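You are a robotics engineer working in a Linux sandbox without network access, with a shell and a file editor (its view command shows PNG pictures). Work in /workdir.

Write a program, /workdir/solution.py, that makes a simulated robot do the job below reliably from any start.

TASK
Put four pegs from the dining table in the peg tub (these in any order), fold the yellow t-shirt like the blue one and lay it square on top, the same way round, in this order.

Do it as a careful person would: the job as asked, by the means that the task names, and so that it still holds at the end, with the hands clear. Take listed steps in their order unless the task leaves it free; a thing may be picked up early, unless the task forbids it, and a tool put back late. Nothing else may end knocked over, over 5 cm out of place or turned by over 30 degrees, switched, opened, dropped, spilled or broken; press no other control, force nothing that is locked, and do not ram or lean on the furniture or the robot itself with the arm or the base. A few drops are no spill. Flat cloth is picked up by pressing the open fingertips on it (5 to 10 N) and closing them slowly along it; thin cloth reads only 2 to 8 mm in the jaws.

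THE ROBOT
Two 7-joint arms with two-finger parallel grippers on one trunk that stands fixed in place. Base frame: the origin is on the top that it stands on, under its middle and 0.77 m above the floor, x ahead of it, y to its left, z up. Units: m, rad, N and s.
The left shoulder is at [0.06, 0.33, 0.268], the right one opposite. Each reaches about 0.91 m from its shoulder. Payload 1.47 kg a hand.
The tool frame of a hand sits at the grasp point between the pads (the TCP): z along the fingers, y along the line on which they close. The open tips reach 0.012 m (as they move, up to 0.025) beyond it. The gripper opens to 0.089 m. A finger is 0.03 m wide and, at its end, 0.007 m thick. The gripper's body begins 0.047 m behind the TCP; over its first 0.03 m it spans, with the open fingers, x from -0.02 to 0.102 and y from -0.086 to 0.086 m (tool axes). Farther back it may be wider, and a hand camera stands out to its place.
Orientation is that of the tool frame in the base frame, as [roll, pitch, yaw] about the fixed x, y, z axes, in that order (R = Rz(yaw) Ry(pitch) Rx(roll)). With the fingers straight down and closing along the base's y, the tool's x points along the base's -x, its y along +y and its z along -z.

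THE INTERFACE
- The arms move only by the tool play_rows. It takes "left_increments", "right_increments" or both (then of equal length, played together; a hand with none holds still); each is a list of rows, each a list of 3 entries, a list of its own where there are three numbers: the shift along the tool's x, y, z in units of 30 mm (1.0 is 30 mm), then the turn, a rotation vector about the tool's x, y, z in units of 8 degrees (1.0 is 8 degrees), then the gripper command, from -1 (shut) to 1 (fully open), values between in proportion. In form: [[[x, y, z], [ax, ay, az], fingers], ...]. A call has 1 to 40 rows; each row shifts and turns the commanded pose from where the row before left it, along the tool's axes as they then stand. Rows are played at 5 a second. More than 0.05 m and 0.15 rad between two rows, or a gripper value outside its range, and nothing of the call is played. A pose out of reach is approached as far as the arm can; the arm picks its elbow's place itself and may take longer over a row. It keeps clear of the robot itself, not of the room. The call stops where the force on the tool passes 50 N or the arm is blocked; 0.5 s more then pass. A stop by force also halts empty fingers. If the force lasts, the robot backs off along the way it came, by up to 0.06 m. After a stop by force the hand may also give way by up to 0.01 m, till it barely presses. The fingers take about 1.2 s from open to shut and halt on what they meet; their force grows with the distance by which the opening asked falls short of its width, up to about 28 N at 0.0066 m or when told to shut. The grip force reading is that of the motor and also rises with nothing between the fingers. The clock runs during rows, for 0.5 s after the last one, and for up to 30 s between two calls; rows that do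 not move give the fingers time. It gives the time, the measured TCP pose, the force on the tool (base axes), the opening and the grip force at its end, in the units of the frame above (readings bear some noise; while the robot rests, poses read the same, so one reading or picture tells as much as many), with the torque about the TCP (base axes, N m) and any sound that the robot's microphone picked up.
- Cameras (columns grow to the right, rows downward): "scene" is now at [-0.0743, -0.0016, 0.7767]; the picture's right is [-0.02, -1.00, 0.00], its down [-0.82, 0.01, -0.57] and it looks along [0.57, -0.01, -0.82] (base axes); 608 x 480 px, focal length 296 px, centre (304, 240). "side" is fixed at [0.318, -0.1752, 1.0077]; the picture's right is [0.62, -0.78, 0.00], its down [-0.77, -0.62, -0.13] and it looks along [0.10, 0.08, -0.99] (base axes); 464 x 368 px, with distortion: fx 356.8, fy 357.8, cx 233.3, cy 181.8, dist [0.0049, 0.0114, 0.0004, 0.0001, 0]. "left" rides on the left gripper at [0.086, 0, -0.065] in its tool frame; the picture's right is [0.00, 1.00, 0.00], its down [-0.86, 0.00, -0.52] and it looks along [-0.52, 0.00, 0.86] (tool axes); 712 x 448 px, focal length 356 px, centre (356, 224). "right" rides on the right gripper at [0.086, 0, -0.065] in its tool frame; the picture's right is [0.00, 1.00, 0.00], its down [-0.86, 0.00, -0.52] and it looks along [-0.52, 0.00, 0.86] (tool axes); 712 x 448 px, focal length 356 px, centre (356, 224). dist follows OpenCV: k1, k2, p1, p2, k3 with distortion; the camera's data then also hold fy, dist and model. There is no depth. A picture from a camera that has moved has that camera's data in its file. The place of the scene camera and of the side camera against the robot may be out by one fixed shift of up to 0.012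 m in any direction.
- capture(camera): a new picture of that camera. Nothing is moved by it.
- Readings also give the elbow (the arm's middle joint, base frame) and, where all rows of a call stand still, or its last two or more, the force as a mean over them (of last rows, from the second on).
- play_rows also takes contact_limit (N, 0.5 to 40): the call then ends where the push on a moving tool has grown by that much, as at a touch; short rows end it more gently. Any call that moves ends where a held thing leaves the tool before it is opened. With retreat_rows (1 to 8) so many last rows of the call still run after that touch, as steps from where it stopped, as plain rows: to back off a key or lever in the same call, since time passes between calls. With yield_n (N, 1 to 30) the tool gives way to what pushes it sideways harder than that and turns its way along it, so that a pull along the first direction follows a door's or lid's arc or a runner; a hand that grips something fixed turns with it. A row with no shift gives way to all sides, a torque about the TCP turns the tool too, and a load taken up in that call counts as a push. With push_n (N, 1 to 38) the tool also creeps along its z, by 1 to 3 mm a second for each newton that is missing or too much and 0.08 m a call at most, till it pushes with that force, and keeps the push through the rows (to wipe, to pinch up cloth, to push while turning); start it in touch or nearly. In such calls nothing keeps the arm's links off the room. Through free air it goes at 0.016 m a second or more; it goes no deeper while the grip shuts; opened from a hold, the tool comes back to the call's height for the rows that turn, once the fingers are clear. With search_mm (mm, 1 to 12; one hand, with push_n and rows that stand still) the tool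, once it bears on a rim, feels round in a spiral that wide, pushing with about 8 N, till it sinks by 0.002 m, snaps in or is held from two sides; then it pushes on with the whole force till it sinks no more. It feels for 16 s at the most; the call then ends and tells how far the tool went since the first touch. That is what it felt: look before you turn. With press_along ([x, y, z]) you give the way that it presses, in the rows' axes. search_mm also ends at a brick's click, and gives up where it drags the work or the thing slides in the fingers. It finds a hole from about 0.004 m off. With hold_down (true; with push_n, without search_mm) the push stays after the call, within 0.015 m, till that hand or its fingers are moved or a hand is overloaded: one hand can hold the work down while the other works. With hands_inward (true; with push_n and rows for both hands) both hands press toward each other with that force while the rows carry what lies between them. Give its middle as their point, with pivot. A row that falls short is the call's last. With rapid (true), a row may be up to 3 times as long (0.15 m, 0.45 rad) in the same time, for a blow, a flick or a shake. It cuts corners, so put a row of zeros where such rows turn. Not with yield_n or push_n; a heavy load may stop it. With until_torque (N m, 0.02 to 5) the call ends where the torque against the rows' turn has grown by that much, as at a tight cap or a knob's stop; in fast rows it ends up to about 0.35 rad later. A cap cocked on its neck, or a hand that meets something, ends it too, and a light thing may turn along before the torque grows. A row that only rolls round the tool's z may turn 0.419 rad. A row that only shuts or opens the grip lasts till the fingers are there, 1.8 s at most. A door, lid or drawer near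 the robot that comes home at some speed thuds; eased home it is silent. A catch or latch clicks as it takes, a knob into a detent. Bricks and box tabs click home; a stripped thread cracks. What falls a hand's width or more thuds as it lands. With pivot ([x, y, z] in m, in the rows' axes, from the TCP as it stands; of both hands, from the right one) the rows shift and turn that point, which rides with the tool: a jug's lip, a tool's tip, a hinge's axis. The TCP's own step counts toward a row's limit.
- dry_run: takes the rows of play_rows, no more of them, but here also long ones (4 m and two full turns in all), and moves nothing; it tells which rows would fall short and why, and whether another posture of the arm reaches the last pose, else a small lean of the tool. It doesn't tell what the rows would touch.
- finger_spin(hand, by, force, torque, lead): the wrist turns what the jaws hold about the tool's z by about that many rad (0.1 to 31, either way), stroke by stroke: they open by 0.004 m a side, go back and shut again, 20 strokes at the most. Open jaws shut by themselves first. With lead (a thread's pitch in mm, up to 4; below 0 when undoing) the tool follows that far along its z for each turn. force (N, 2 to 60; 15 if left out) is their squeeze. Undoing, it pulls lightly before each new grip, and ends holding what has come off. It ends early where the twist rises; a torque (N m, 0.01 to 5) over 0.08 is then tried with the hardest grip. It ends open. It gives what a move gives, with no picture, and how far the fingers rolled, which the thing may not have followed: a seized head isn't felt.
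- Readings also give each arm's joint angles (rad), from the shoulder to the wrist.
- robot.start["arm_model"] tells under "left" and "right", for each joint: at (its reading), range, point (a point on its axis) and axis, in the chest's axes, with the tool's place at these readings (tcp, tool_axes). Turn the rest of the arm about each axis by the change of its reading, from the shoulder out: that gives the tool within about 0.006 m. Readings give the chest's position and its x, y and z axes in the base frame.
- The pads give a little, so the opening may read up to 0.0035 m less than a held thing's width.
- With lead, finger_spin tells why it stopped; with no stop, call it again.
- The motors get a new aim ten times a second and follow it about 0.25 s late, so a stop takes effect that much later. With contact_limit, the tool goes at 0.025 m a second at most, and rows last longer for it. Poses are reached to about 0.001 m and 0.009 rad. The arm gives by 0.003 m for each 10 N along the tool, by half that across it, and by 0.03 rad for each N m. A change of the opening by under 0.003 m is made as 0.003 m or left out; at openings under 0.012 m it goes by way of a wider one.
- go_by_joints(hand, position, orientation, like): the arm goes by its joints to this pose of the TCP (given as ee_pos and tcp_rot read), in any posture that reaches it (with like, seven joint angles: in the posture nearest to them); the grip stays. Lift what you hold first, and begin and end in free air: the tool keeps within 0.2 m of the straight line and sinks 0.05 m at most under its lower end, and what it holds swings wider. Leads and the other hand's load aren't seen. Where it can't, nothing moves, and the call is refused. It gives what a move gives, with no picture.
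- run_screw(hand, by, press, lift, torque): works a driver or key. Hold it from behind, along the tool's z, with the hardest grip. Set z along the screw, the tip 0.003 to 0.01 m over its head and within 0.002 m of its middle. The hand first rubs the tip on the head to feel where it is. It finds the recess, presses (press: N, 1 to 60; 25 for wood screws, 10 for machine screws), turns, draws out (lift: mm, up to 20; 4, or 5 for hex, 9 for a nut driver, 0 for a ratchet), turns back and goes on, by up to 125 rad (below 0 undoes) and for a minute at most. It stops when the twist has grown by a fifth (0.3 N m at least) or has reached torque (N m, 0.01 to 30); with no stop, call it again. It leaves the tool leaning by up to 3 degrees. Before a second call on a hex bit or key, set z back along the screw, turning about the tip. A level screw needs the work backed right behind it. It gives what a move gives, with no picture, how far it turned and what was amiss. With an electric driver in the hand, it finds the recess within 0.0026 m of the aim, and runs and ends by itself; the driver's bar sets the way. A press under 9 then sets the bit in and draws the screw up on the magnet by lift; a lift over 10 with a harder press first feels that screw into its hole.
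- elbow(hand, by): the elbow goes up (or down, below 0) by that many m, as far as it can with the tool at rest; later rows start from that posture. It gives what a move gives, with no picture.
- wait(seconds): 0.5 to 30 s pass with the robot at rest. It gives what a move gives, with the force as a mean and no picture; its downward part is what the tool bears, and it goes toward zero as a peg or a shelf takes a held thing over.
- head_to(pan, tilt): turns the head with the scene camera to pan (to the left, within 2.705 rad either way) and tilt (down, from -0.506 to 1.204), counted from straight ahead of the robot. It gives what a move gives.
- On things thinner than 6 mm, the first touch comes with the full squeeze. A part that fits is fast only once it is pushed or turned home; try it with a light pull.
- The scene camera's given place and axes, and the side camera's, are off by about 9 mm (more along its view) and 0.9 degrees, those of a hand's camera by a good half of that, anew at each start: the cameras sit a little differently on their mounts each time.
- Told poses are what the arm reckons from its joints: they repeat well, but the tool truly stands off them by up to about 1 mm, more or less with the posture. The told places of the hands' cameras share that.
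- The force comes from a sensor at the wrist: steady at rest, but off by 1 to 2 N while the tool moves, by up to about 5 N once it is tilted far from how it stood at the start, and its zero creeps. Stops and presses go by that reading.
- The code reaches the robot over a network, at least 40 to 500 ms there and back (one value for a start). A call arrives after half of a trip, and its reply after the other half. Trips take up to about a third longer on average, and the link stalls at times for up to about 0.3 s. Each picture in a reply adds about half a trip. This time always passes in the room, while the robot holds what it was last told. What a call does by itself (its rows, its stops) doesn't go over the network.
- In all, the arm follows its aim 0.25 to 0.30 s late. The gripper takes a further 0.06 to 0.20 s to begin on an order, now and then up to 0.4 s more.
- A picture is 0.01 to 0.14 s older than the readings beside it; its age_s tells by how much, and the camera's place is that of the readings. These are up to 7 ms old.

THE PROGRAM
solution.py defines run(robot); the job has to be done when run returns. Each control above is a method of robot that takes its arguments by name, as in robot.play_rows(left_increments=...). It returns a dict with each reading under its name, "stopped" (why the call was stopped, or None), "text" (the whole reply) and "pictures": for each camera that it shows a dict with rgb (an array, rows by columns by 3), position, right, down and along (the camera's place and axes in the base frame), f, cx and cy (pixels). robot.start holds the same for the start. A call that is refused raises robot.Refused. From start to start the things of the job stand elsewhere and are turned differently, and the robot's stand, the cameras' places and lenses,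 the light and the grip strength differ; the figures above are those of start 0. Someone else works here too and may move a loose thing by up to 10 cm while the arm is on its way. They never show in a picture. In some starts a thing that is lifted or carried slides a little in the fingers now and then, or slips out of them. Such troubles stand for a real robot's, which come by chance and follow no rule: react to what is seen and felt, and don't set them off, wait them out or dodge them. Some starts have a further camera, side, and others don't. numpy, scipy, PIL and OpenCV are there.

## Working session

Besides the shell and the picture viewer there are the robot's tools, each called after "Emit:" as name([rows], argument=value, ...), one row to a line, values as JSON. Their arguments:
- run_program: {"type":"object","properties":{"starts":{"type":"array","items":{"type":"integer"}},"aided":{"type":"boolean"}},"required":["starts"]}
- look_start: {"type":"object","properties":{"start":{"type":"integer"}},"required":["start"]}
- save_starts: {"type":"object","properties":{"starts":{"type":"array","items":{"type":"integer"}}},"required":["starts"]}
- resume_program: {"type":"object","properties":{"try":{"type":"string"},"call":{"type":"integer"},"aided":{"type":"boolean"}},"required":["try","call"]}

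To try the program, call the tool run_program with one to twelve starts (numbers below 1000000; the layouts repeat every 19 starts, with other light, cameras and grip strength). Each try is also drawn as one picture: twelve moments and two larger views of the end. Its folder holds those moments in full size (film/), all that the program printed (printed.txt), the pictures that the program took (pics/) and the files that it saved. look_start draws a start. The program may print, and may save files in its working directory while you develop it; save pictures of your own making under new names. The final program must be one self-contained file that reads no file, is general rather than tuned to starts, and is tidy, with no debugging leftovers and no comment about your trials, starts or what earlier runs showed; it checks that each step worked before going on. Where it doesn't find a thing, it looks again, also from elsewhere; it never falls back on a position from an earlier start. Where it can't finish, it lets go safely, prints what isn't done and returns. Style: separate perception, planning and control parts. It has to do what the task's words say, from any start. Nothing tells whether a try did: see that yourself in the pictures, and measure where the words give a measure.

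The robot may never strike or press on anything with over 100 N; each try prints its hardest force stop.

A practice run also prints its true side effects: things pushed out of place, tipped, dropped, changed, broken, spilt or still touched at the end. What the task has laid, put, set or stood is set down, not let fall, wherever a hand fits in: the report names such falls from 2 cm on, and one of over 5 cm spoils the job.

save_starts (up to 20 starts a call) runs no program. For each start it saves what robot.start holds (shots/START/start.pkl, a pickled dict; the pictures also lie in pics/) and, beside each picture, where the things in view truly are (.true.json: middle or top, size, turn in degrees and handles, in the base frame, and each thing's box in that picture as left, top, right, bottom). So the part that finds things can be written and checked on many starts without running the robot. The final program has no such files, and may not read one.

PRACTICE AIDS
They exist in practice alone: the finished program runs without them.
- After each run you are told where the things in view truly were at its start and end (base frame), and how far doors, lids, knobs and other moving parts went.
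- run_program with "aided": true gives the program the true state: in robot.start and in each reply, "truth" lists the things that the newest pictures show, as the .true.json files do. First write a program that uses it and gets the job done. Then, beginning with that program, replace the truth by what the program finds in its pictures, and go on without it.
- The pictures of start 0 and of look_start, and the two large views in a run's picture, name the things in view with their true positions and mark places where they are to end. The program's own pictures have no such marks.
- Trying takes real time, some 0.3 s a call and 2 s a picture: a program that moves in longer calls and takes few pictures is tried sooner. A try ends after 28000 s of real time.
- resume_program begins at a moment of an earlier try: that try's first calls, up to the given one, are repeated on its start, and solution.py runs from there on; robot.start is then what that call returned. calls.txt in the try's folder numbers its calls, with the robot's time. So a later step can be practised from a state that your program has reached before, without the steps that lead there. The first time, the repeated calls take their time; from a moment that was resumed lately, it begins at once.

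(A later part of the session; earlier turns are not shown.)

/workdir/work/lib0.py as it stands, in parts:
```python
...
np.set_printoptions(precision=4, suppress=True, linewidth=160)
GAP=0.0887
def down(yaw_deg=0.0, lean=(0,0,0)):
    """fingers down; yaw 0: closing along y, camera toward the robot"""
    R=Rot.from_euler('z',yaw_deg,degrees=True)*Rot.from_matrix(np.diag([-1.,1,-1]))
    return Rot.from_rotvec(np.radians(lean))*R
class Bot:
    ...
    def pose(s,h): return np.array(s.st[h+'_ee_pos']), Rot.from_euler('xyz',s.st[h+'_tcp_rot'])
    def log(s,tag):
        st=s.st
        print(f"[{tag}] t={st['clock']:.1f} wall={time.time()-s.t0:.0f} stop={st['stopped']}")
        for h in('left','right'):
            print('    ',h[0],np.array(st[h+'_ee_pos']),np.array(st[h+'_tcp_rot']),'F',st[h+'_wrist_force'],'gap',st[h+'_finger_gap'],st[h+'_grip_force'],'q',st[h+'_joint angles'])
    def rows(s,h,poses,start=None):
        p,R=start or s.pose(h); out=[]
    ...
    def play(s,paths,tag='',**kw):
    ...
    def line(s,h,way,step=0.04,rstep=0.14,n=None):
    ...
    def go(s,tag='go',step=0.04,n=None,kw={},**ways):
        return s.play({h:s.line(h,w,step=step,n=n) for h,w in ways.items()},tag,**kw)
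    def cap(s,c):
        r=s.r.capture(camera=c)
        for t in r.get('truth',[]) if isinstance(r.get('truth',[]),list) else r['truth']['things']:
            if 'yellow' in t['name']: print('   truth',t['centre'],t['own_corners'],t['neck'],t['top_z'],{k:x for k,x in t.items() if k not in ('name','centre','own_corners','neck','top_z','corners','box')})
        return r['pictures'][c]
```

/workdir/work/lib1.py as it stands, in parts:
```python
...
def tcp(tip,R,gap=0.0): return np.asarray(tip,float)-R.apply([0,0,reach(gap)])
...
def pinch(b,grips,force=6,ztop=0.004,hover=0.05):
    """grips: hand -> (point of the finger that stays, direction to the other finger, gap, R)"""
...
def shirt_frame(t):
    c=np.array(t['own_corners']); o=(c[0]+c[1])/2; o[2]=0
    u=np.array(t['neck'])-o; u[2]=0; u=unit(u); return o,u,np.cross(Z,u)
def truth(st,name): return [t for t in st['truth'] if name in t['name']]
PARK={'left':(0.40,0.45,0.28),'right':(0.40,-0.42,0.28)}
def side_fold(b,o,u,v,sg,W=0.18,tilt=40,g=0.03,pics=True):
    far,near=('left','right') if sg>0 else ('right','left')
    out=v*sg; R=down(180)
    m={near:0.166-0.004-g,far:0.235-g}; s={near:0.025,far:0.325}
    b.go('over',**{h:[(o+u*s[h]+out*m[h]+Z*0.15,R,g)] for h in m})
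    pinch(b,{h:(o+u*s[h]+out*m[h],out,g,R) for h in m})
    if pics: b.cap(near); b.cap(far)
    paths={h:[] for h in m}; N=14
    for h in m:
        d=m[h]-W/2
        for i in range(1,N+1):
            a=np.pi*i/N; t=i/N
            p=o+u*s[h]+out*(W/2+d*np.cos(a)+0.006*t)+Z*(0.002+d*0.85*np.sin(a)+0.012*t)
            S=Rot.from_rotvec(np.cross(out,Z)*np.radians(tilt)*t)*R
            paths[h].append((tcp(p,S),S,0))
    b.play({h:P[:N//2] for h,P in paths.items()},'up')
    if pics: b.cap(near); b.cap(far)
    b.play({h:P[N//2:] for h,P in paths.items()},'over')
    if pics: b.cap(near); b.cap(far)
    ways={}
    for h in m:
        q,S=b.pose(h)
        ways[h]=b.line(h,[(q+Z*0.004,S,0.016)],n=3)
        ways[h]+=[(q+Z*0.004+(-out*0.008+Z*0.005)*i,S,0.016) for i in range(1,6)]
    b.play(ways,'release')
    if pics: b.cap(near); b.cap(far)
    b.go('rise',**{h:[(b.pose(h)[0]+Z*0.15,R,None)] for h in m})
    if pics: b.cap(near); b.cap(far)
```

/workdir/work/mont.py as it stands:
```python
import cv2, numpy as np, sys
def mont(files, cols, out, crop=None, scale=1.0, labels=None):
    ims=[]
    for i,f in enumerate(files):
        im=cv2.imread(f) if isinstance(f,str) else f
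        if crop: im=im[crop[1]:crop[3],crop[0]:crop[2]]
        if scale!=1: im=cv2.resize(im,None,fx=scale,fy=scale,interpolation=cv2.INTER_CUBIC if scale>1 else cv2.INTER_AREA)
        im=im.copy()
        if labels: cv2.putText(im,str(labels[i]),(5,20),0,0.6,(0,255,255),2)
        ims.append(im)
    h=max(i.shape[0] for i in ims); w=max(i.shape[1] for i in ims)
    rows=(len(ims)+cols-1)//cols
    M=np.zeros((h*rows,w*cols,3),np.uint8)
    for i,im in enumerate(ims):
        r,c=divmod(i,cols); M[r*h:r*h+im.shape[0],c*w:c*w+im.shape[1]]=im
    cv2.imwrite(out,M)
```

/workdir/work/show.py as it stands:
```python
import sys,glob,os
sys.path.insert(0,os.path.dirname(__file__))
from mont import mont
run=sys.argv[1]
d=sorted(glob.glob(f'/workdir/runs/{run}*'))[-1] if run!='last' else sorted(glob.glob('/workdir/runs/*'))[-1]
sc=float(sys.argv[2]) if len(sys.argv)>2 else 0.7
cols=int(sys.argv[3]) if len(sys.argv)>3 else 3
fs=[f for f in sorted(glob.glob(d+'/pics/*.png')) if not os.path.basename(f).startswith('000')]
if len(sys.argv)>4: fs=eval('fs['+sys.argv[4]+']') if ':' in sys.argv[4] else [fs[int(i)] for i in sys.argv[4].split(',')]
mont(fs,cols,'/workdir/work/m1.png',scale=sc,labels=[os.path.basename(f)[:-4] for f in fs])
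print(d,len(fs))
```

View /workdir/work/m1.png

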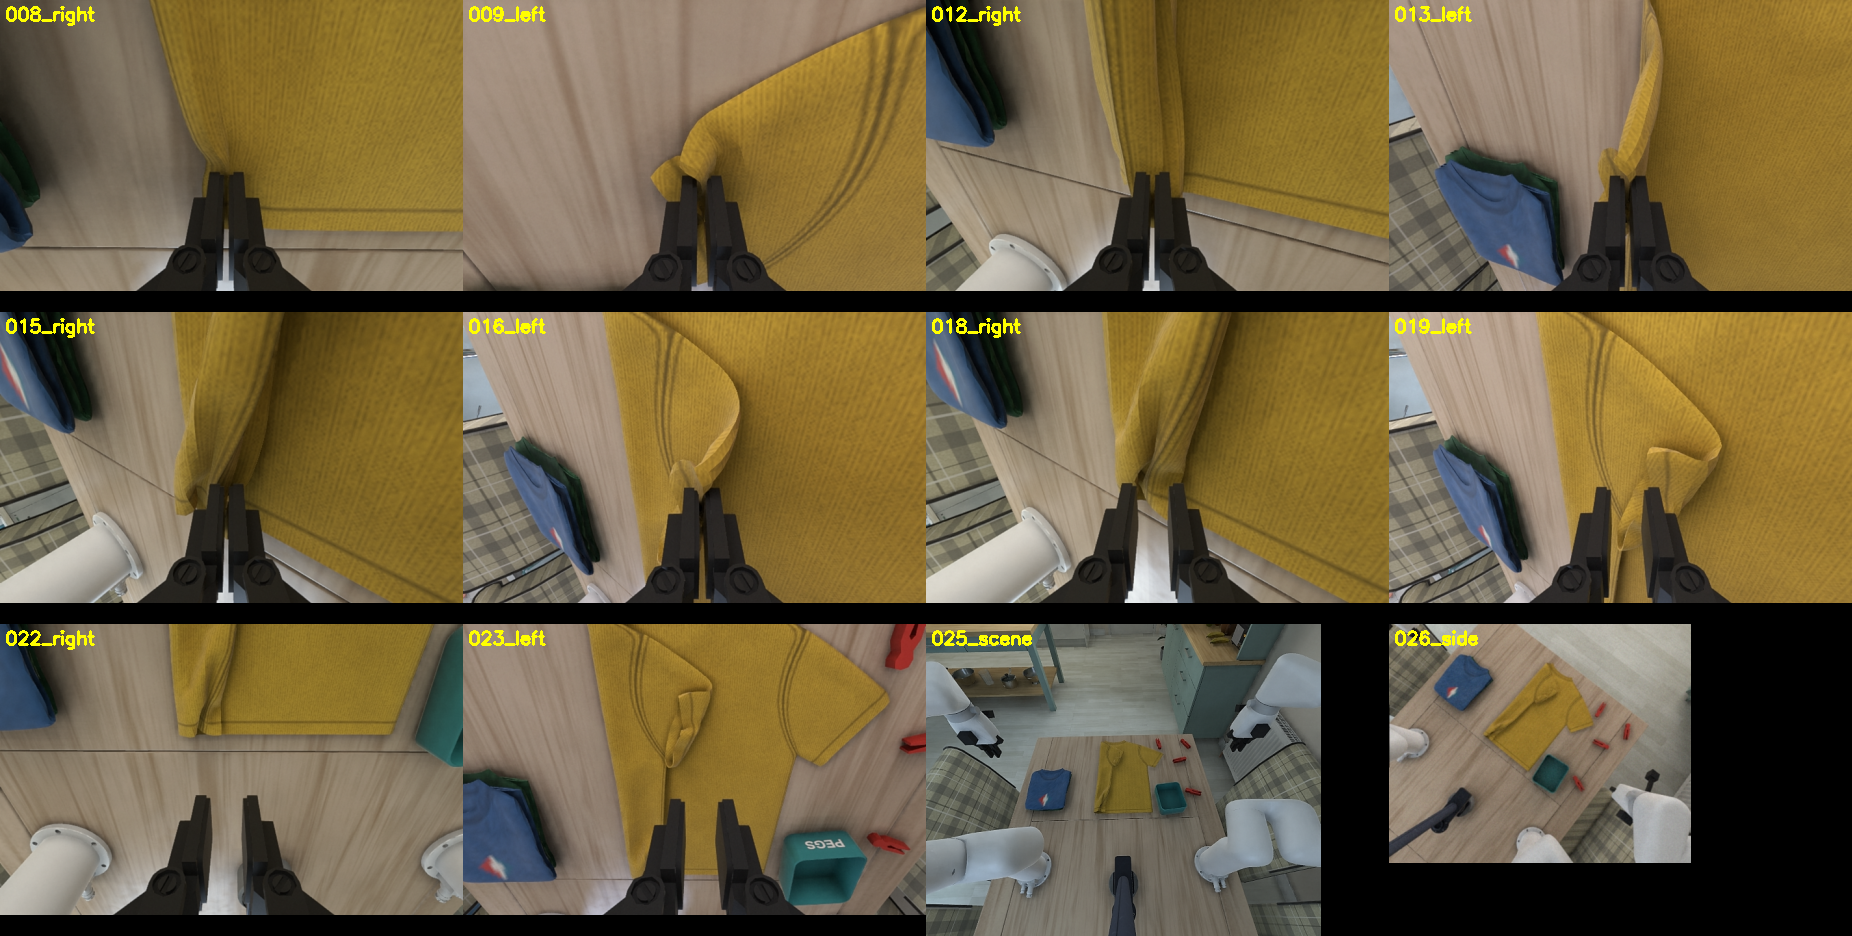

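```bash
cd /workdir; python3 - <<'E'
import re
s=open('work/lib0.py').read()
s=s.replace("""        print(f"[{tag}] t={st['clock']:.1f} wall={time.time()-s.t0:.0f} stop={st['stopped']}")
        for h in('left','right'):
            print('    ',h[0],np.array(st[h+'_ee_pos']),np.array(st[h+'_tcp_rot']),'F',st[h+'_wrist_force'],'gap',st[h+'_finger_gap'],st[h+'_grip_force'],'q',st[h+'_joint angles'])
""","""        print(f"[{tag}] t={st['clock']:.1f} w={time.time()-s.t0:.0f}",*[f"{h[0]} {np.round(st[h+'_ee_pos'],3)} F{st[h+'_wrist_force']} g{st[h+'_finger_gap']}/{st[h+'_grip_force']}" for h in('left','right')])
        for l in st['text'].split('\\n'):
            if not l.startswith(('clock','left_','right_','chest','head pan','left joints','right joints')): print('   !!',l)
""")
s=s.replace("        for t in r.get('truth',[])","        if c in('scene',):\n          for t in r.get('truth',[])").replace("            if 'yellow' in t['name']","            if 'yellow' in t['name']")
open('work/lib0.py','w').write(s)
s=open('work/lib1.py').read()
s=s[:s.index('def side_fold')]+'''
def side_fold(b,o,u,v,sg,W=0.18,bite=(0.02,0.028),tilts=(40,10),pics=True,clear=0.004):
    far,near=('left','right') if sg>0 else ('right','left')
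    out=v*sg; R=down(180)
    m={near:0.1665-bite[0],far:0.2525-bite[1]}; s={near:0.022,far:0.342}; g={near:bite[0]+clear,far:bite[1]+clear}
    tilt={near:tilts[0],far:tilts[1]}
    b.go('over',**{h:[(o+u*s[h]+out*m[h]+Z*0.15,R,g[h])] for h in m})
    R0=Rot.from_rotvec(np.cross(out,Z)*np.radians(-3))*R
    pinch(b,{h:(o+u*s[h]+out*m[h],out,g[h],R0) for h in m})
    if pics: b.cap(near); b.cap(far)
    paths={h:[] for h in m}; N=14
    for h in m:
        d=m[h]-W/2
        for i in range(1,N+1):
            a=np.pi*i/N; t=i/N
            p=o+u*s[h]+out*(W/2+d*np.cos(a)+0.006*t)+Z*(0.002+d*0.85*np.sin(a)+0.010*t)
            S=Rot.from_rotvec(np.cross(out,Z)*np.radians(tilt[h])*t)*R
            paths[h].append((tcp(p,S),S,0))
    b.play(paths,'over')
    if pics: b.cap(near); b.cap(far)
    ways={}
    for h in m:
        q,S=b.pose(h)
        ways[h]=b.line(h,[(q+Z*0.001,S,0.014)],n=2)
        ways[h]+=[(q+Z*0.001+(-out*0.008+Z*0.001)*i,S,0.014) for i in range(1,6)]
    b.play(ways,'release')
    b.go('rise',**{h:[(b.pose(h)[0]+Z*0.10,R,None)] for h in m})
    if pics: b.cap(near); b.cap(far)
def park(b):
    b.go('park',**{h:[(PARK[h],down(180),None)] for h in PARK})
def turn_hands(b):
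    b.go('turn',left=[((0.5,0.2,0.25),down(90),None),((0.55,0.25,0.22),down(180),None)],right=[((0.4,-0.3,0.25),down(90),None),((0.35,-0.2,0.22),down(180),None)])
'''
open('work/lib1.py','w').write(s)
E
cat > work/e2.py <<'E'
def run(robot):
    b=Bot(robot)
    o,u,v=shirt_frame(truth(robot.start,'yellow')[0])
    turn_hands(b)
    side_fold(b,o,u,v,1,bite=(0.02,0.028))
    park(b); b.cap('scene')
    side_fold(b,o,u,v,-1,bite=(0.014,0.02))
    park(b); b.cap('scene')
    b.go('look',left=[((0.42,0.03,0.33),down(180),GAP)]); b.cap('left')
E
cat work/lib0.py work/lib1.py work/e2.py > solution.py; python3 -m py_compile solution.py
cat > work/rep.sh <<'E'
cd /workdir; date; d=$(ls -d runs/* | tail -1); cut -c1-260 $d/printed.txt | uniq; python3 work/show.py last ${1:-0.65} ${2:-4} $3
E
```

```text
(no output)
```

Emit:
run_program(starts=[2], aided=true)

```text
start 2: the program ran to its end; ended at 56 s after 33 calls; force stops 0; side effects: none; picture: runs/005_start2/film.png
truly, at the start (base frame, m): peg middle [0.414, -0.317, 0.008], turned 94.0 degrees; line tub top [0.336, -0.207, 0.004], turned 91.0 degrees; peg middle [0.63, -0.247, 0.008], turned 48.0 degrees; peg middle [0.632, -0.332, 0.008], turned 89.0 degrees; peg middle [0.456, -0.287, 0.008], turned -97.0 degrees; yellow t-shirt middle [0.457, 0.03, 0.002], its own corners (two of the hem, then the upper outer ends) [[0.226, -0.136, 0.002], [0.225, 0.197, 0.002], [0.572, 0.283, 0.003], [0.572, -0.222, 0.003]], the middle of its top edge [0.66, 0.03, 0.002], 100% lying open; peg tub middle [0.336, -0.207, 0.028], turned 91.0 degrees; folded blue t-shirt middle [0.345, 0.319, 0.031], turned -89.0 degrees; folded green t-shirt middle [0.35, 0.325, 0.01], turned -91.0 degrees
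truly, at the end (base frame, m): peg middle [0.414, -0.317, 0.008], turned 94.0 degrees; line tub top [0.336, -0.207, 0.004], turned 91.0 degrees; peg middle [0.63, -0.247, 0.008], turned 48.0 degrees; peg middle [0.632, -0.332, 0.008], turned 89.0 degrees; peg middle [0.456, -0.287, 0.008], turned -97.0 degrees; yellow t-shirt middle [0.453, 0.0, 0.006], its own corners (two of the hem, then the upper outer ends) [[0.234, -0.146, 0.003], [0.225, 0.049, 0.012], [0.556, -0.047, 0.013], [0.516, -0.032, 0.022]], the middle of its top edge [0.656, 0.032, 0.002], 68% lying open; peg tub middle [0.336, -0.207, 0.028], turned 91.0 degrees; folded blue t-shirt middle [0.345, 0.319, 0.031], turned -89.0 degrees; folded green t-shirt middle [0.35, 0.325, 0.01], turned -91.0 degrees
237/0.0
[above] t=11.4 w=9 l [0.568 0.272 0.034] F[-0.1, 0.0, -0.3] g0.0323/0.1 r [0.247 0.191 0.034] F[0.0, 0.8, -0.2] g0.0237/0.0
[press] t=12.9 w=15 l [0.569 0.271 0.028] F[-1.1, 0.5, 6.3] g0.0328/0.3 r [0.247 0.19  0.026] F[-0.3, -0.9, 3.5] g0.0239/0.5
[pinch] t=15.1 w=26 l [0.57  0.256 0.028] F[-0.4, 2.0, 6.4] g0.0032/10.8 r [0.248 0.18  0.027] F[0.3, 1.4, 5.1] g0.0015/27.9
[over] t=19.4 w=47 l [ 0.565 -0.013  0.034] F[-0.3, -0.3, 1.9] g0.0032/10.9 r [0.247 0.052 0.028] F[-2.1, -0.3, 0.0] g0.0015/27.8
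[release] t=22.5 w=65 l [ 0.565 -0.053  0.039] F[-0.1, -0.1, 0.6] g0.0136/0.1 r [0.247 0.012 0.034] F[-2.5, 0.2, -0.2] g0.014/0.0
[rise] t=24.5 w=70 l [ 0.565 -0.054  0.14 ] F[-0.1, 0.2, -0.2] g0.0136/0.1 r [0.247 0.011 0.134] F[0.0, 0.2, -0.1] g0.014/0.0
[park] t=28.7 w=74 l [0.4   0.45  0.282] F[0.2, 0.2, -0.1] g0.0136/0.2 r [ 0.4   -0.42   0.279] F[-0.2, 0.5, -0.1] g0.014/0.0
   truth [0.455, -0.008, 0.004] [[0.232, -0.142, 0.002], [0.226, 0.048, 0.012], [0.56, -0.046, 0.012], [0.572, -0.22, 0.002]] [0.656, 0.033, 0.002] 0.023 {'lies_open': 0.76}
[over] t=33.7 w=79 l [ 0.246 -0.121  0.146] F[-0.3, 0.0, 0.1] g0.0168/0.1 r [ 0.567 -0.203  0.15 ] F[-0.1, -0.1, 0.0] g0.0232/0.0
[above] t=35.3 w=80 l [ 0.248 -0.132  0.035] F[0.0, -0.1, 0.6] g0.0168/0.0 r [ 0.567 -0.215  0.034] F[-0.6, 0.2, -0.2] g0.0232/0.0
[press] t=36.8 w=87 l [ 0.248 -0.132  0.028] F[-0.5, 1.3, 4.2] g0.0164/0.1 r [ 0.568 -0.214  0.027] F[-0.9, -0.2, 3.8] g0.0232/0.1
[pinch] t=38.7 w=99 l [ 0.248 -0.125  0.027] F[-0.3, -0.8, 4.9] g0.0/22.6 r [ 0.568 -0.203  0.027] F[-1.1, -1.3, 5.6] g0.002/5.2
[over] t=42.2 w=123 l [ 0.247 -0.014  0.07 ] F[-0.9, 0.1, -0.8] g0.0/23.3 r [0.566 0.023 0.126] F[0.0, 0.5, 0.3] g0.0/0.0
   !! stopped in row 10 (right hand): the held thing left the tool; the commanded pose is now the measured one
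[release] t=46.3 w=132 l [0.248 0.026 0.076] F[-0.8, -0.1, -0.8] g0.014/0.0 r [0.566 0.062 0.133] F[0.3, 0.0, 0.0] g0.0144/0.0
[rise] t=48.0 w=133 l [0.247 0.026 0.176] F[-0.4, -0.2, -0.1] g0.014/0.0 r [0.566 0.063 0.233] F[0.6, 0.3, 0.2] g0.0144/0.0
[park] t=52.1 w=138 l [0.4   0.449 0.282] F[-0.5, 0.1, -0.2] g0.014/0.1 r [ 0.4   -0.421  0.28 ] F[0.0, 0.1, 0.3] g0.0144/0.0
   truth [0.453, 0.0, 0.006] [[0.234, -0.146, 0.003], [0.225, 0.049, 0.012], [0.556, -0.047, 0.013], [0.516, -0.032, 0.022]] [0.656, 0.032, 0.002] 0.029 {'lies_open': 0.68}
[look] t=56.1 w=142 l [0.418 0.03  0.328] F[-0.3, 0.3, -0.2] g0.0888/0.1 r [ 0.401 -0.42   0.28 ] F[-0.1, 0.0, 0.2] g0.0144/0.2
```

```bash
bash /workdir/work/rep.sh
```

```text
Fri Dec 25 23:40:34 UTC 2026
[turn] t=5.5 w=3 l [0.55 0.25 0.22] F[-0.2, -0.2, 0.0] g0.0888/0.0 r [ 0.35 -0.2   0.22] F[-0.2, 0.0, 0.2] g0.0888/0.1
[over] t=9.1 w=6 l [0.567 0.255 0.15 ] F[0.1, -0.1, 0.3] g0.0323/0.0 r [0.25  0.177 0.152] F[0.0, 0.0, 0.1] g0.0237/0.0
[above] t=11.4 w=9 l [0.568 0.272 0.034] F[-0.1, 0.0, -0.3] g0.0323/0.1 r [0.247 0.191 0.034] F[0.0, 0.8, -0.2] g0.0237/0.0
[press] t=12.9 w=15 l [0.569 0.271 0.028] F[-1.1, 0.5, 6.3] g0.0328/0.3 r [0.247 0.19  0.026] F[-0.3, -0.9, 3.5] g0.0239/0.5
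[pinch] t=15.1 w=26 l [0.57  0.256 0.028] F[-0.4, 2.0, 6.4] g0.0032/10.8 r [0.248 0.18  0.027] F[0.3, 1.4, 5.1] g0.0015/27.9
[over] t=19.4 w=47 l [ 0.565 -0.013  0.034] F[-0.3, -0.3, 1.9] g0.0032/10.9 r [0.247 0.052 0.028] F[-2.1, -0.3, 0.0] g0.0015/27.8
[release] t=22.5 w=65 l [ 0.565 -0.053  0.039] F[-0.1, -0.1, 0.6] g0.0136/0.1 r [0.247 0.012 0.034] F[-2.5, 0.2, -0.2] g0.014/0.0
[rise] t=24.5 w=70 l [ 0.565 -0.054  0.14 ] F[-0.1, 0.2, -0.2] g0.0136/0.1 r [0.247 0.011 0.134] F[0.0, 0.2, -0.1] g0.014/0.0
[park] t=28.7 w=74 l [0.4   0.45  0.282] F[0.2, 0.2, -0.1] g0.0136/0.2 r [ 0.4   -0.42   0.279] F[-0.2, 0.5, -0.1] g0.014/0.0
   truth [0.455, -0.008, 0.004] [[0.232, -0.142, 0.002], [0.226, 0.048, 0.012], [0.56, -0.046, 0.012], [0.572, -0.22, 0.002]] [0.656, 0.033, 0.002] 0.023 {'lies_open': 0.76}
[over] t=33.7 w=79 l [ 0.246 -0.121  0.146] F[-0.3, 0.0, 0.1] g0.0168/0.1 r [ 0.567 -0.203  0.15 ] F[-0.1, -0.1, 0.0] g0.0232/0.0
[above] t=35.3 w=80 l [ 0.248 -0.132  0.035] F[0.0, -0.1, 0.6] g0.0168/0.0 r [ 0.567 -0.215  0.034] F[-0.6, 0.2, -0.2] g0.0232/0.0
[press] t=36.8 w=87 l [ 0.248 -0.132  0.028] F[-0.5, 1.3, 4.2] g0.0164/0.1 r [ 0.568 -0.214  0.027] F[-0.9, -0.2, 3.8] g0.0232/0.1
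[pinch] t=38.7 w=99 l [ 0.248 -0.125  0.027] F[-0.3, -0.8, 4.9] g0.0/22.6 r [ 0.568 -0.203  0.027] F[-1.1, -1.3, 5.6] g0.002/5.2
[over] t=42.2 w=123 l [ 0.247 -0.014  0.07 ] F[-0.9, 0.1, -0.8] g0.0/23.3 r [0.566 0.023 0.126] F[0.0, 0.5, 0.3] g0.0/0.0
   !! stopped in row 10 (right hand): the held thing left the tool; the commanded pose is now the measured one
[release] t=46.3 w=132 l [0.248 0.026 0.076] F[-0.8, -0.1, -0.8] g0.014/0.0 r [0.566 0.062 0.133] F[0.3, 0.0, 0.0] g0.0144/0.0
[rise] t=48.0 w=133 l [0.247 0.026 0.176] F[-0.4, -0.2, -0.1] g0.014/0.0 r [0.566 0.063 0.233] F[0.6, 0.3, 0.2] g0.0144/0.0
[park] t=52.1 w=138 l [0.4   0.449 0.282] F[-0.5, 0.1, -0.2] g0.014/0.1 r [ 0.4   -0.421  0.28 ] F[0.0, 0.1, 0.3] g0.0144/0.0
   truth [0.453, 0.0, 0.006] [[0.234, -0.146, 0.003], [0.225, 0.049, 0.012], [0.556, -0.047, 0.013], [0.516, -0.032, 0.022]] [0.656, 0.032, 0.002] 0.029 {'lies_open': 0.68}
[look] t=56.1 w=142 l [0.418 0.03  0.328] F[-0.3, 0.3, -0.2] g0.0888/0.1 r [ 0.401 -0.42   0.28 ] F[-0.1, 0.0, 0.2] g0.0144/0.2
/workdir/runs/005_start2 15
```

View /workdir/work/m1.png

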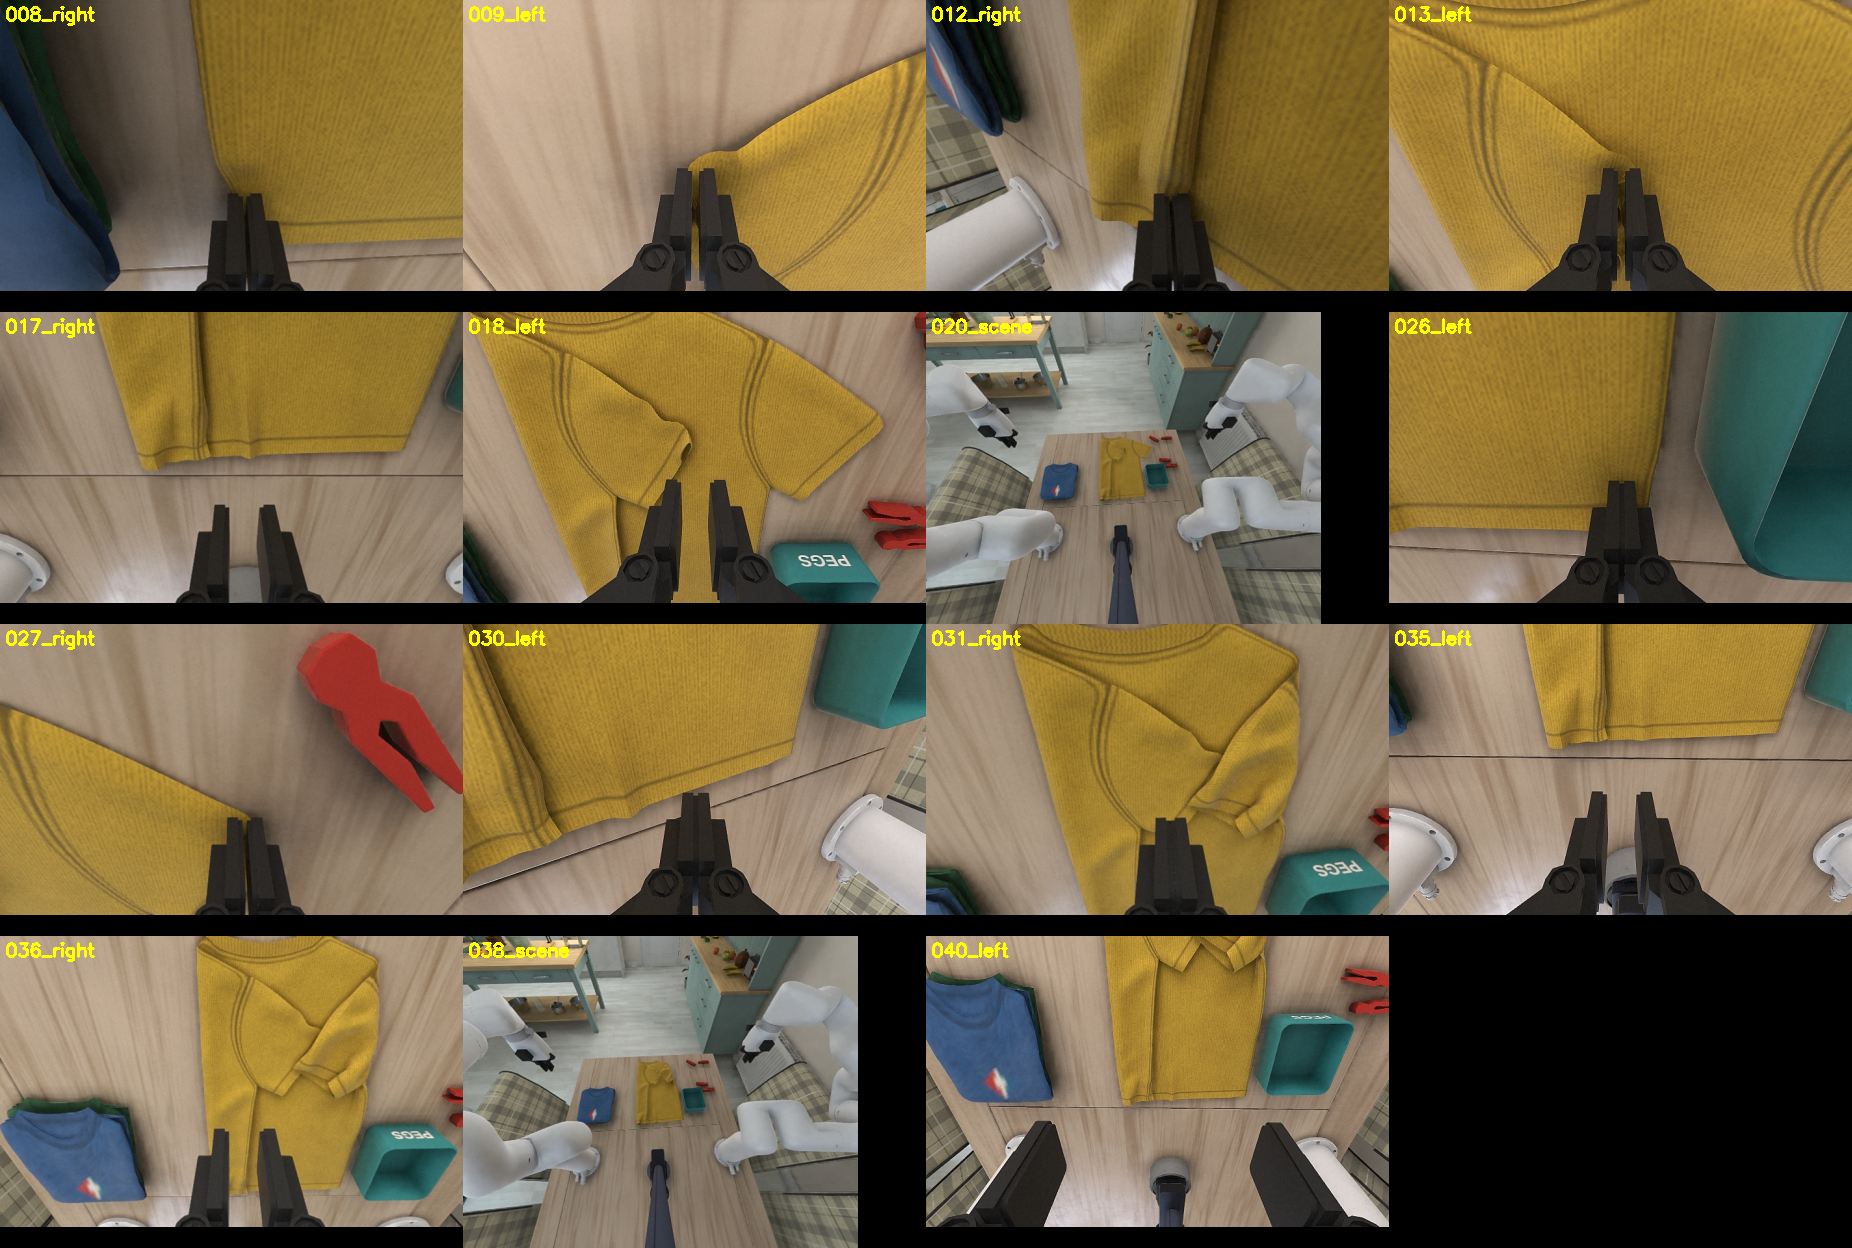

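```bash
cd /workdir; python3 - <<'E'
s=open('work/lib0.py').read()
s=s.replace("GAP=0.0887\n","GAP=0.0887\ndef print(*a):\n    with open('log.txt','a') as f: f.write(' '.join(map(str,a))+'\\n')\n")
s=s.replace("        return r['pictures'][c]","        s.seen=r\n        return r['pictures'][c]")
open('work/lib0.py','w').write(s)
s=open('work/lib1.py').read()
s=s.replace("0.85*np.sin(a)+0.010*t)","0.85*np.sin(a)+(0.014 if h==near else 0.013)*t)").replace("tilts=(40,10)","tilts=(30,5)")
s=s.replace("    if pics: b.cap(near); b.cap(far)\n    ways={}","    ways={}")
s+='''
def half_fold(b,o,u,v,bite=0.036,clear=0.004,yy=0.072,tilt=20):
    top=0.440; m=top-bite; g=bite+clear
    sg={'left':1,'right':-1}
    R={'left':down(270,(-8,0,0)),'right':down(90,(8,0,0))}
    b.go('over',**{h:[(o+u*m+v*sg[h]*(yy+0.03)+Z*0.15,R[h],g)] for h in sg})
    pinch(b,{h:(o+u*m+v*sg[h]*yy,u,g,Rot.from_rotvec(v*np.radians(6))*R[h]) for h in sg},ztop=0.010)
    b.cap('left'); b.cap('right')
    end=-0.017+(0.445-m); mid=(m+end)/2; d=(m-end)/2
    paths={h:[] for h in sg}; N=20
    for h in sg:
        for i in range(1,N+1):
            a=np.pi*i/N; t=i/N
            p=o+u*(mid+d*np.cos(a))+v*sg[h]*yy+Z*(0.004+d*0.75*np.sin(a)+0.018*t)
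            S=Rot.from_rotvec(np.cross(u,Z)*np.radians(tilt)*t)*R[h]
            paths[h].append((tcp(p,S),S,0))
    b.play({h:P[:N//2] for h,P in paths.items()},'half up'); b.cap('scene'); b.cap('left')
    b.play({h:P[N//2:] for h,P in paths.items()},'half over'); b.cap('left')
    ways={}
    for h in sg:
        q,S=b.pose(h)
        ways[h]=b.line(h,[(q+Z*0.001,S,0.02)],n=2)
        ways[h]+=[(q+Z*0.001+(-u*0.009-Z*0.000)*i,S,0.02) for i in range(1,7)]
    b.play(ways,'release')
    b.go('rise',**{h:[(b.pose(h)[0]+Z*0.12+u*0.08,R[h],None)] for h in sg})
    b.cap('left'); b.cap('right')
'''
open('work/lib1.py','w').write(s)
E
cat > work/e2.py <<'E'
def run(robot):
    b=Bot(robot)
    o,u,v=shirt_frame(truth(robot.start,'yellow')[0])
    turn_hands(b)
    side_fold(b,o,u,v,1,bite=(0.024,0.032))
    park(b); b.cap('scene')
    t=truth(b.seen,'yellow')[0]; c=np.array(t['own_corners'][0]); n=np.array(t['neck']); c[2]=n[2]=0
    a=np.arctan2(*(n-c)[1::-1])-np.arctan2(0.1665,0.4345); u=np.array([np.cos(a),np.sin(a),0]); v=np.cross(Z,u); o=c+v*0.1665
    side_fold(b,o,u,v,-1,bite=(0.024,0.032))
    park(b); b.cap('scene')
    t=truth(b.seen,'yellow')[0]; n=np.array(t['neck']); n[2]=0; o=n-u*0.4345
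    print(o,u)
    half_fold(b,o,u,v)
    park(b); b.cap('scene')
    b.go('look',left=[((0.26,0.03,0.25),down(180),GAP)]); b.cap('left')
E
cat work/lib0.py work/lib1.py work/e2.py > solution.py; python3 -m py_compile solution.py
sed -i 's#printed.txt#log.txt#' work/rep.sh
```

```text
(no output)
```

Emit:
run_program(starts=[2], aided=true)

```text
start 2: the program ran to its end; ended at 83 s after 46 calls; force stops 0; side effects: none; picture: runs/006_start2/film.png
truly, at the start (base frame, m): peg middle [0.414, -0.317, 0.008], turned 94.0 degrees; line tub top [0.336, -0.207, 0.004], turned 91.0 degrees; peg middle [0.63, -0.247, 0.008], turned 48.0 degrees; peg middle [0.632, -0.332, 0.008], turned 89.0 degrees; peg middle [0.456, -0.287, 0.008], turned -97.0 degrees; yellow t-shirt middle [0.457, 0.03, 0.002], its own corners (two of the hem, then the upper outer ends) [[0.226, -0.136, 0.002], [0.225, 0.197, 0.002], [0.572, 0.283, 0.003], [0.572, -0.222, 0.003]], the middle of its top edge [0.66, 0.03, 0.002], 100% lying open; peg tub middle [0.336, -0.207, 0.028], turned 91.0 degrees; folded blue t-shirt middle [0.345, 0.319, 0.031], turned -89.0 degrees; folded green t-shirt middle [0.35, 0.325, 0.01], turned -91.0 degrees
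truly, at the end (base frame, m): peg middle [0.414, -0.317, 0.008], turned 94.0 degrees; line tub top [0.336, -0.207, 0.004], turned 91.0 degrees; peg middle [0.63, -0.247, 0.008], turned 48.0 degrees; peg middle [0.632, -0.332, 0.008], turned 89.0 degrees; peg middle [0.456, -0.287, 0.008], turned -97.0 degrees; yellow t-shirt middle [0.322, 0.031, 0.015], its own corners (two of the hem, then the upper outer ends) [[0.23, 0.006, 0.017], [0.234, 0.057, 0.009], [0.297, -0.033, 0.026], [0.369, -0.01, 0.013]], the middle of its top edge [0.209, 0.02, 0.005], 24% lying open; peg tub middle [0.336, -0.207, 0.028], turned 91.0 degrees; folded blue t-shirt middle [0.345, 0.319, 0.031], turned -89.0 degrees; folded green t-shirt middle [0.35, 0.325, 0.01], turned -91.0 degrees
```

```bash
bash /workdir/work/rep.sh
```

```text
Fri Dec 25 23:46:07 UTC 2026
[turn] t=5.5 w=3 l [0.55 0.25 0.22] F[-0.3, -0.2, -0.1] g0.0888/0.0 r [ 0.35 -0.2   0.22] F[-0.4, 0.0, 0.1] g0.0888/0.1
[over] t=9.0 w=6 l [0.568 0.25  0.15 ] F[-0.1, 0.0, 0.0] g0.0356/0.0 r [0.249 0.173 0.152] F[-0.3, -0.1, 0.1] g0.0276/0.0
[above] t=10.6 w=8 l [0.568 0.271 0.034] F[-0.6, 0.3, 0.0] g0.0356/0.1 r [0.247 0.188 0.035] F[0.0, -0.1, -0.1] g0.0276/0.0
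[press] t=12.1 w=15 l [0.569 0.27  0.027] F[-1.8, 0.6, 6.1] g0.036/0.5 r [0.248 0.188 0.026] F[-0.4, -0.2, 3.1] g0.028/0.4
[pinch] t=14.4 w=28 l [0.57  0.252 0.028] F[-1.0, 1.4, 6.5] g0.0028/28.3 r [0.248 0.176 0.026] F[0.1, 1.2, 4.7] g0.0028/8.7
[over] t=19.4 w=52 l [ 0.565 -0.007  0.036] F[-0.3, -0.1, 1.1] g0.0028/28.0 r [0.248 0.061 0.035] F[-1.5, -0.1, 0.2] g0.0028/9.1
[release] t=21.9 w=63 l [ 0.564 -0.047  0.041] F[0.1, 0.1, 0.3] g0.0144/0.0 r [0.247 0.021 0.04 ] F[-1.4, 0.0, -0.3] g0.014/0.0
[rise] t=23.6 w=66 l [ 0.564 -0.046  0.142] F[0.0, 0.1, 0.0] g0.0144/0.0 r [0.247 0.02  0.14 ] F[-0.3, -0.1, -0.3] g0.014/0.0
[park] t=28.5 w=70 l [0.398 0.449 0.277] F[-0.4, 0.2, 0.1] g0.0144/0.0 r [ 0.403 -0.419  0.283] F[-0.2, -0.1, 0.0] g0.014/0.1
   truth [0.454, -0.002, 0.004] [[0.225, -0.135, 0.002], [0.23, 0.056, 0.01], [0.566, -0.031, 0.013], [0.573, -0.217, 0.002]] [0.656, 0.037, 0.002] 0.018 {'lies_open': 0.77}
[over] t=33.9 w=75 l [ 0.248 -0.11   0.15 ] F[-0.2, -0.1, 0.2] g0.0284/0.1 r [ 0.568 -0.184  0.15 ] F[-0.2, -0.1, 0.2] g0.036/0.1
[above] t=35.4 w=77 l [ 0.246 -0.126  0.035] F[0.0, 0.0, 0.2] g0.0284/0.1 r [ 0.568 -0.204  0.034] F[-0.6, 0.0, 0.0] g0.036/0.2
[press] t=36.9 w=81 l [ 0.246 -0.126  0.027] F[-0.2, 0.5, 4.3] g0.0284/1.0 r [ 0.569 -0.202  0.027] F[-1.3, -0.3, 5.3] g0.0364/0.0
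[pinch] t=39.3 w=95 l [ 0.247 -0.114  0.027] F[-1.4, 0.1, 7.4] g0.0028/7.5 r [ 0.57  -0.184  0.027] F[-0.8, -1.7, 6.2] g0.0048/4.9
[over] t=43.6 w=129 l [0.245 0.003 0.034] F[-0.7, 0.0, -0.4] g0.0028/7.1 r [0.563 0.072 0.035] F[-0.3, 0.1, 1.3] g0.0048/3.9
[release] t=46.1 w=140 l [0.243 0.044 0.039] F[-1.0, 0.2, -0.8] g0.0136/0.0 r [0.562 0.112 0.041] F[0.0, -0.2, 0.2] g0.0136/0.5
[rise] t=47.7 w=146 l [0.243 0.044 0.14 ] F[-0.7, -0.5, -0.2] g0.014/0.1 r [0.562 0.113 0.141] F[-0.3, -0.1, 0.1] g0.0136/0.1
[park] t=52.8 w=151 l [0.402 0.45  0.278] F[-0.3, -0.1, -0.1] g0.0136/0.2 r [ 0.399 -0.419  0.28 ] F[-0.3, 0.0, 0.1] g0.0136/0.0
   truth [0.453, 0.039, 0.007] [[0.227, -0.002, 0.013], [0.231, 0.056, 0.011], [0.562, -0.019, 0.017], [0.558, 0.104, 0.031]] [0.654, 0.036, 0.002] 0.032 {'lies_open': 0.47}
[0.2195 0.03   0.    ] [0.9999 0.0138 0.    ]
[over] t=57.6 w=154 l [0.621 0.137 0.15 ] F[-0.3, -0.1, -0.3] g0.0407/0.0 r [ 0.624 -0.068  0.15 ] F[-0.7, -0.1, 0.0] g0.0405/0.0
[above] t=59.1 w=156 l [0.646 0.11  0.04 ] F[-0.2, 0.4, 0.2] g0.0407/0.1 r [ 0.647 -0.039  0.04 ] F[-0.6, -0.4, 0.0] g0.0405/0.1
[press] t=60.7 w=162 l [0.644 0.109 0.029] F[-1.0, 0.2, 1.5] g0.0407/0.1 r [ 0.645 -0.038  0.029] F[-0.6, -0.3, 0.3] g0.0405/0.1
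[pinch] t=63.2 w=175 l [0.626 0.108 0.029] F[1.0, -0.2, 5.2] g0.006/7.7 r [ 0.626 -0.037  0.027] F[0.4, -0.2, 6.0] g0.0036/28.4
[half up] t=66.8 w=196 l [0.426 0.108 0.176] F[0.1, -0.7, -0.4] g0.0041/27.8 r [ 0.43  -0.042  0.176] F[-0.8, 0.7, -0.4] g0.0036/28.0
   truth [0.397, 0.034, 0.043] [[0.23, 0.001, 0.013], [0.234, 0.058, 0.01], [0.437, -0.029, 0.091], [0.426, 0.02, 0.012]] [0.444, 0.03, 0.146] 0.17 {'lies_open': 0.28}
[half over] t=70.6 w=220 l [0.245 0.106 0.087] F[0.1, -0.7, -0.4] g0.0041/28.1 r [ 0.252 -0.045  0.096] F[-1.0, 0.8, -0.7] g0.0036/27.6
   !! right hand out of reach, approached as far as the arm can: row 8 (row 8: joint 3, 7 at its end (1 is at the shoulder); short by 0.011 m and 0.017 rad)
[release] t=73.1 w=235 l [0.226 0.107 0.087] F[0.1, -0.5, -0.3] g0.02/0.0 r [ 0.242 -0.046  0.099] F[-0.9, 0.4, -0.6] g0.02/0.0
   !! right hand out of reach, approached as far as the arm can: row 4 (row 4: joint 3, 7 at its end (1 is at the shoulder); short by 0.008 m and 0.0 rad)
[rise] t=74.8 w=237 l [0.307 0.107 0.208] F[-0.6, 0.2, -0.4] g0.02/0.2 r [ 0.322 -0.045  0.219] F[-0.7, -0.4, -0.2] g0.02/0.1
[park] t=78.7 w=240 l [0.4  0.45 0.28] F[-0.6, 0.2, -0.2] g0.02/0.1 r [ 0.399 -0.42   0.282] F[-0.1, 0.1, 0.1] g0.02/0.0
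   truth [0.322, 0.031, 0.015] [[0.23, 0.006, 0.017], [0.234, 0.057, 0.009], [0.297, -0.033, 0.026], [0.369, -0.01, 0.013]] [0.209, 0.02, 0.005] 0.042 {'lies_open': 0.24}
[look] t=82.2 w=243 l [0.259 0.03  0.25 ] F[0.1, 0.0, 0.0] g0.0888/0.0 r [ 0.399 -0.42   0.282] F[-0.3, 0.2, 0.0] g0.02/0.0
/workdir/runs/006_start2 19
```

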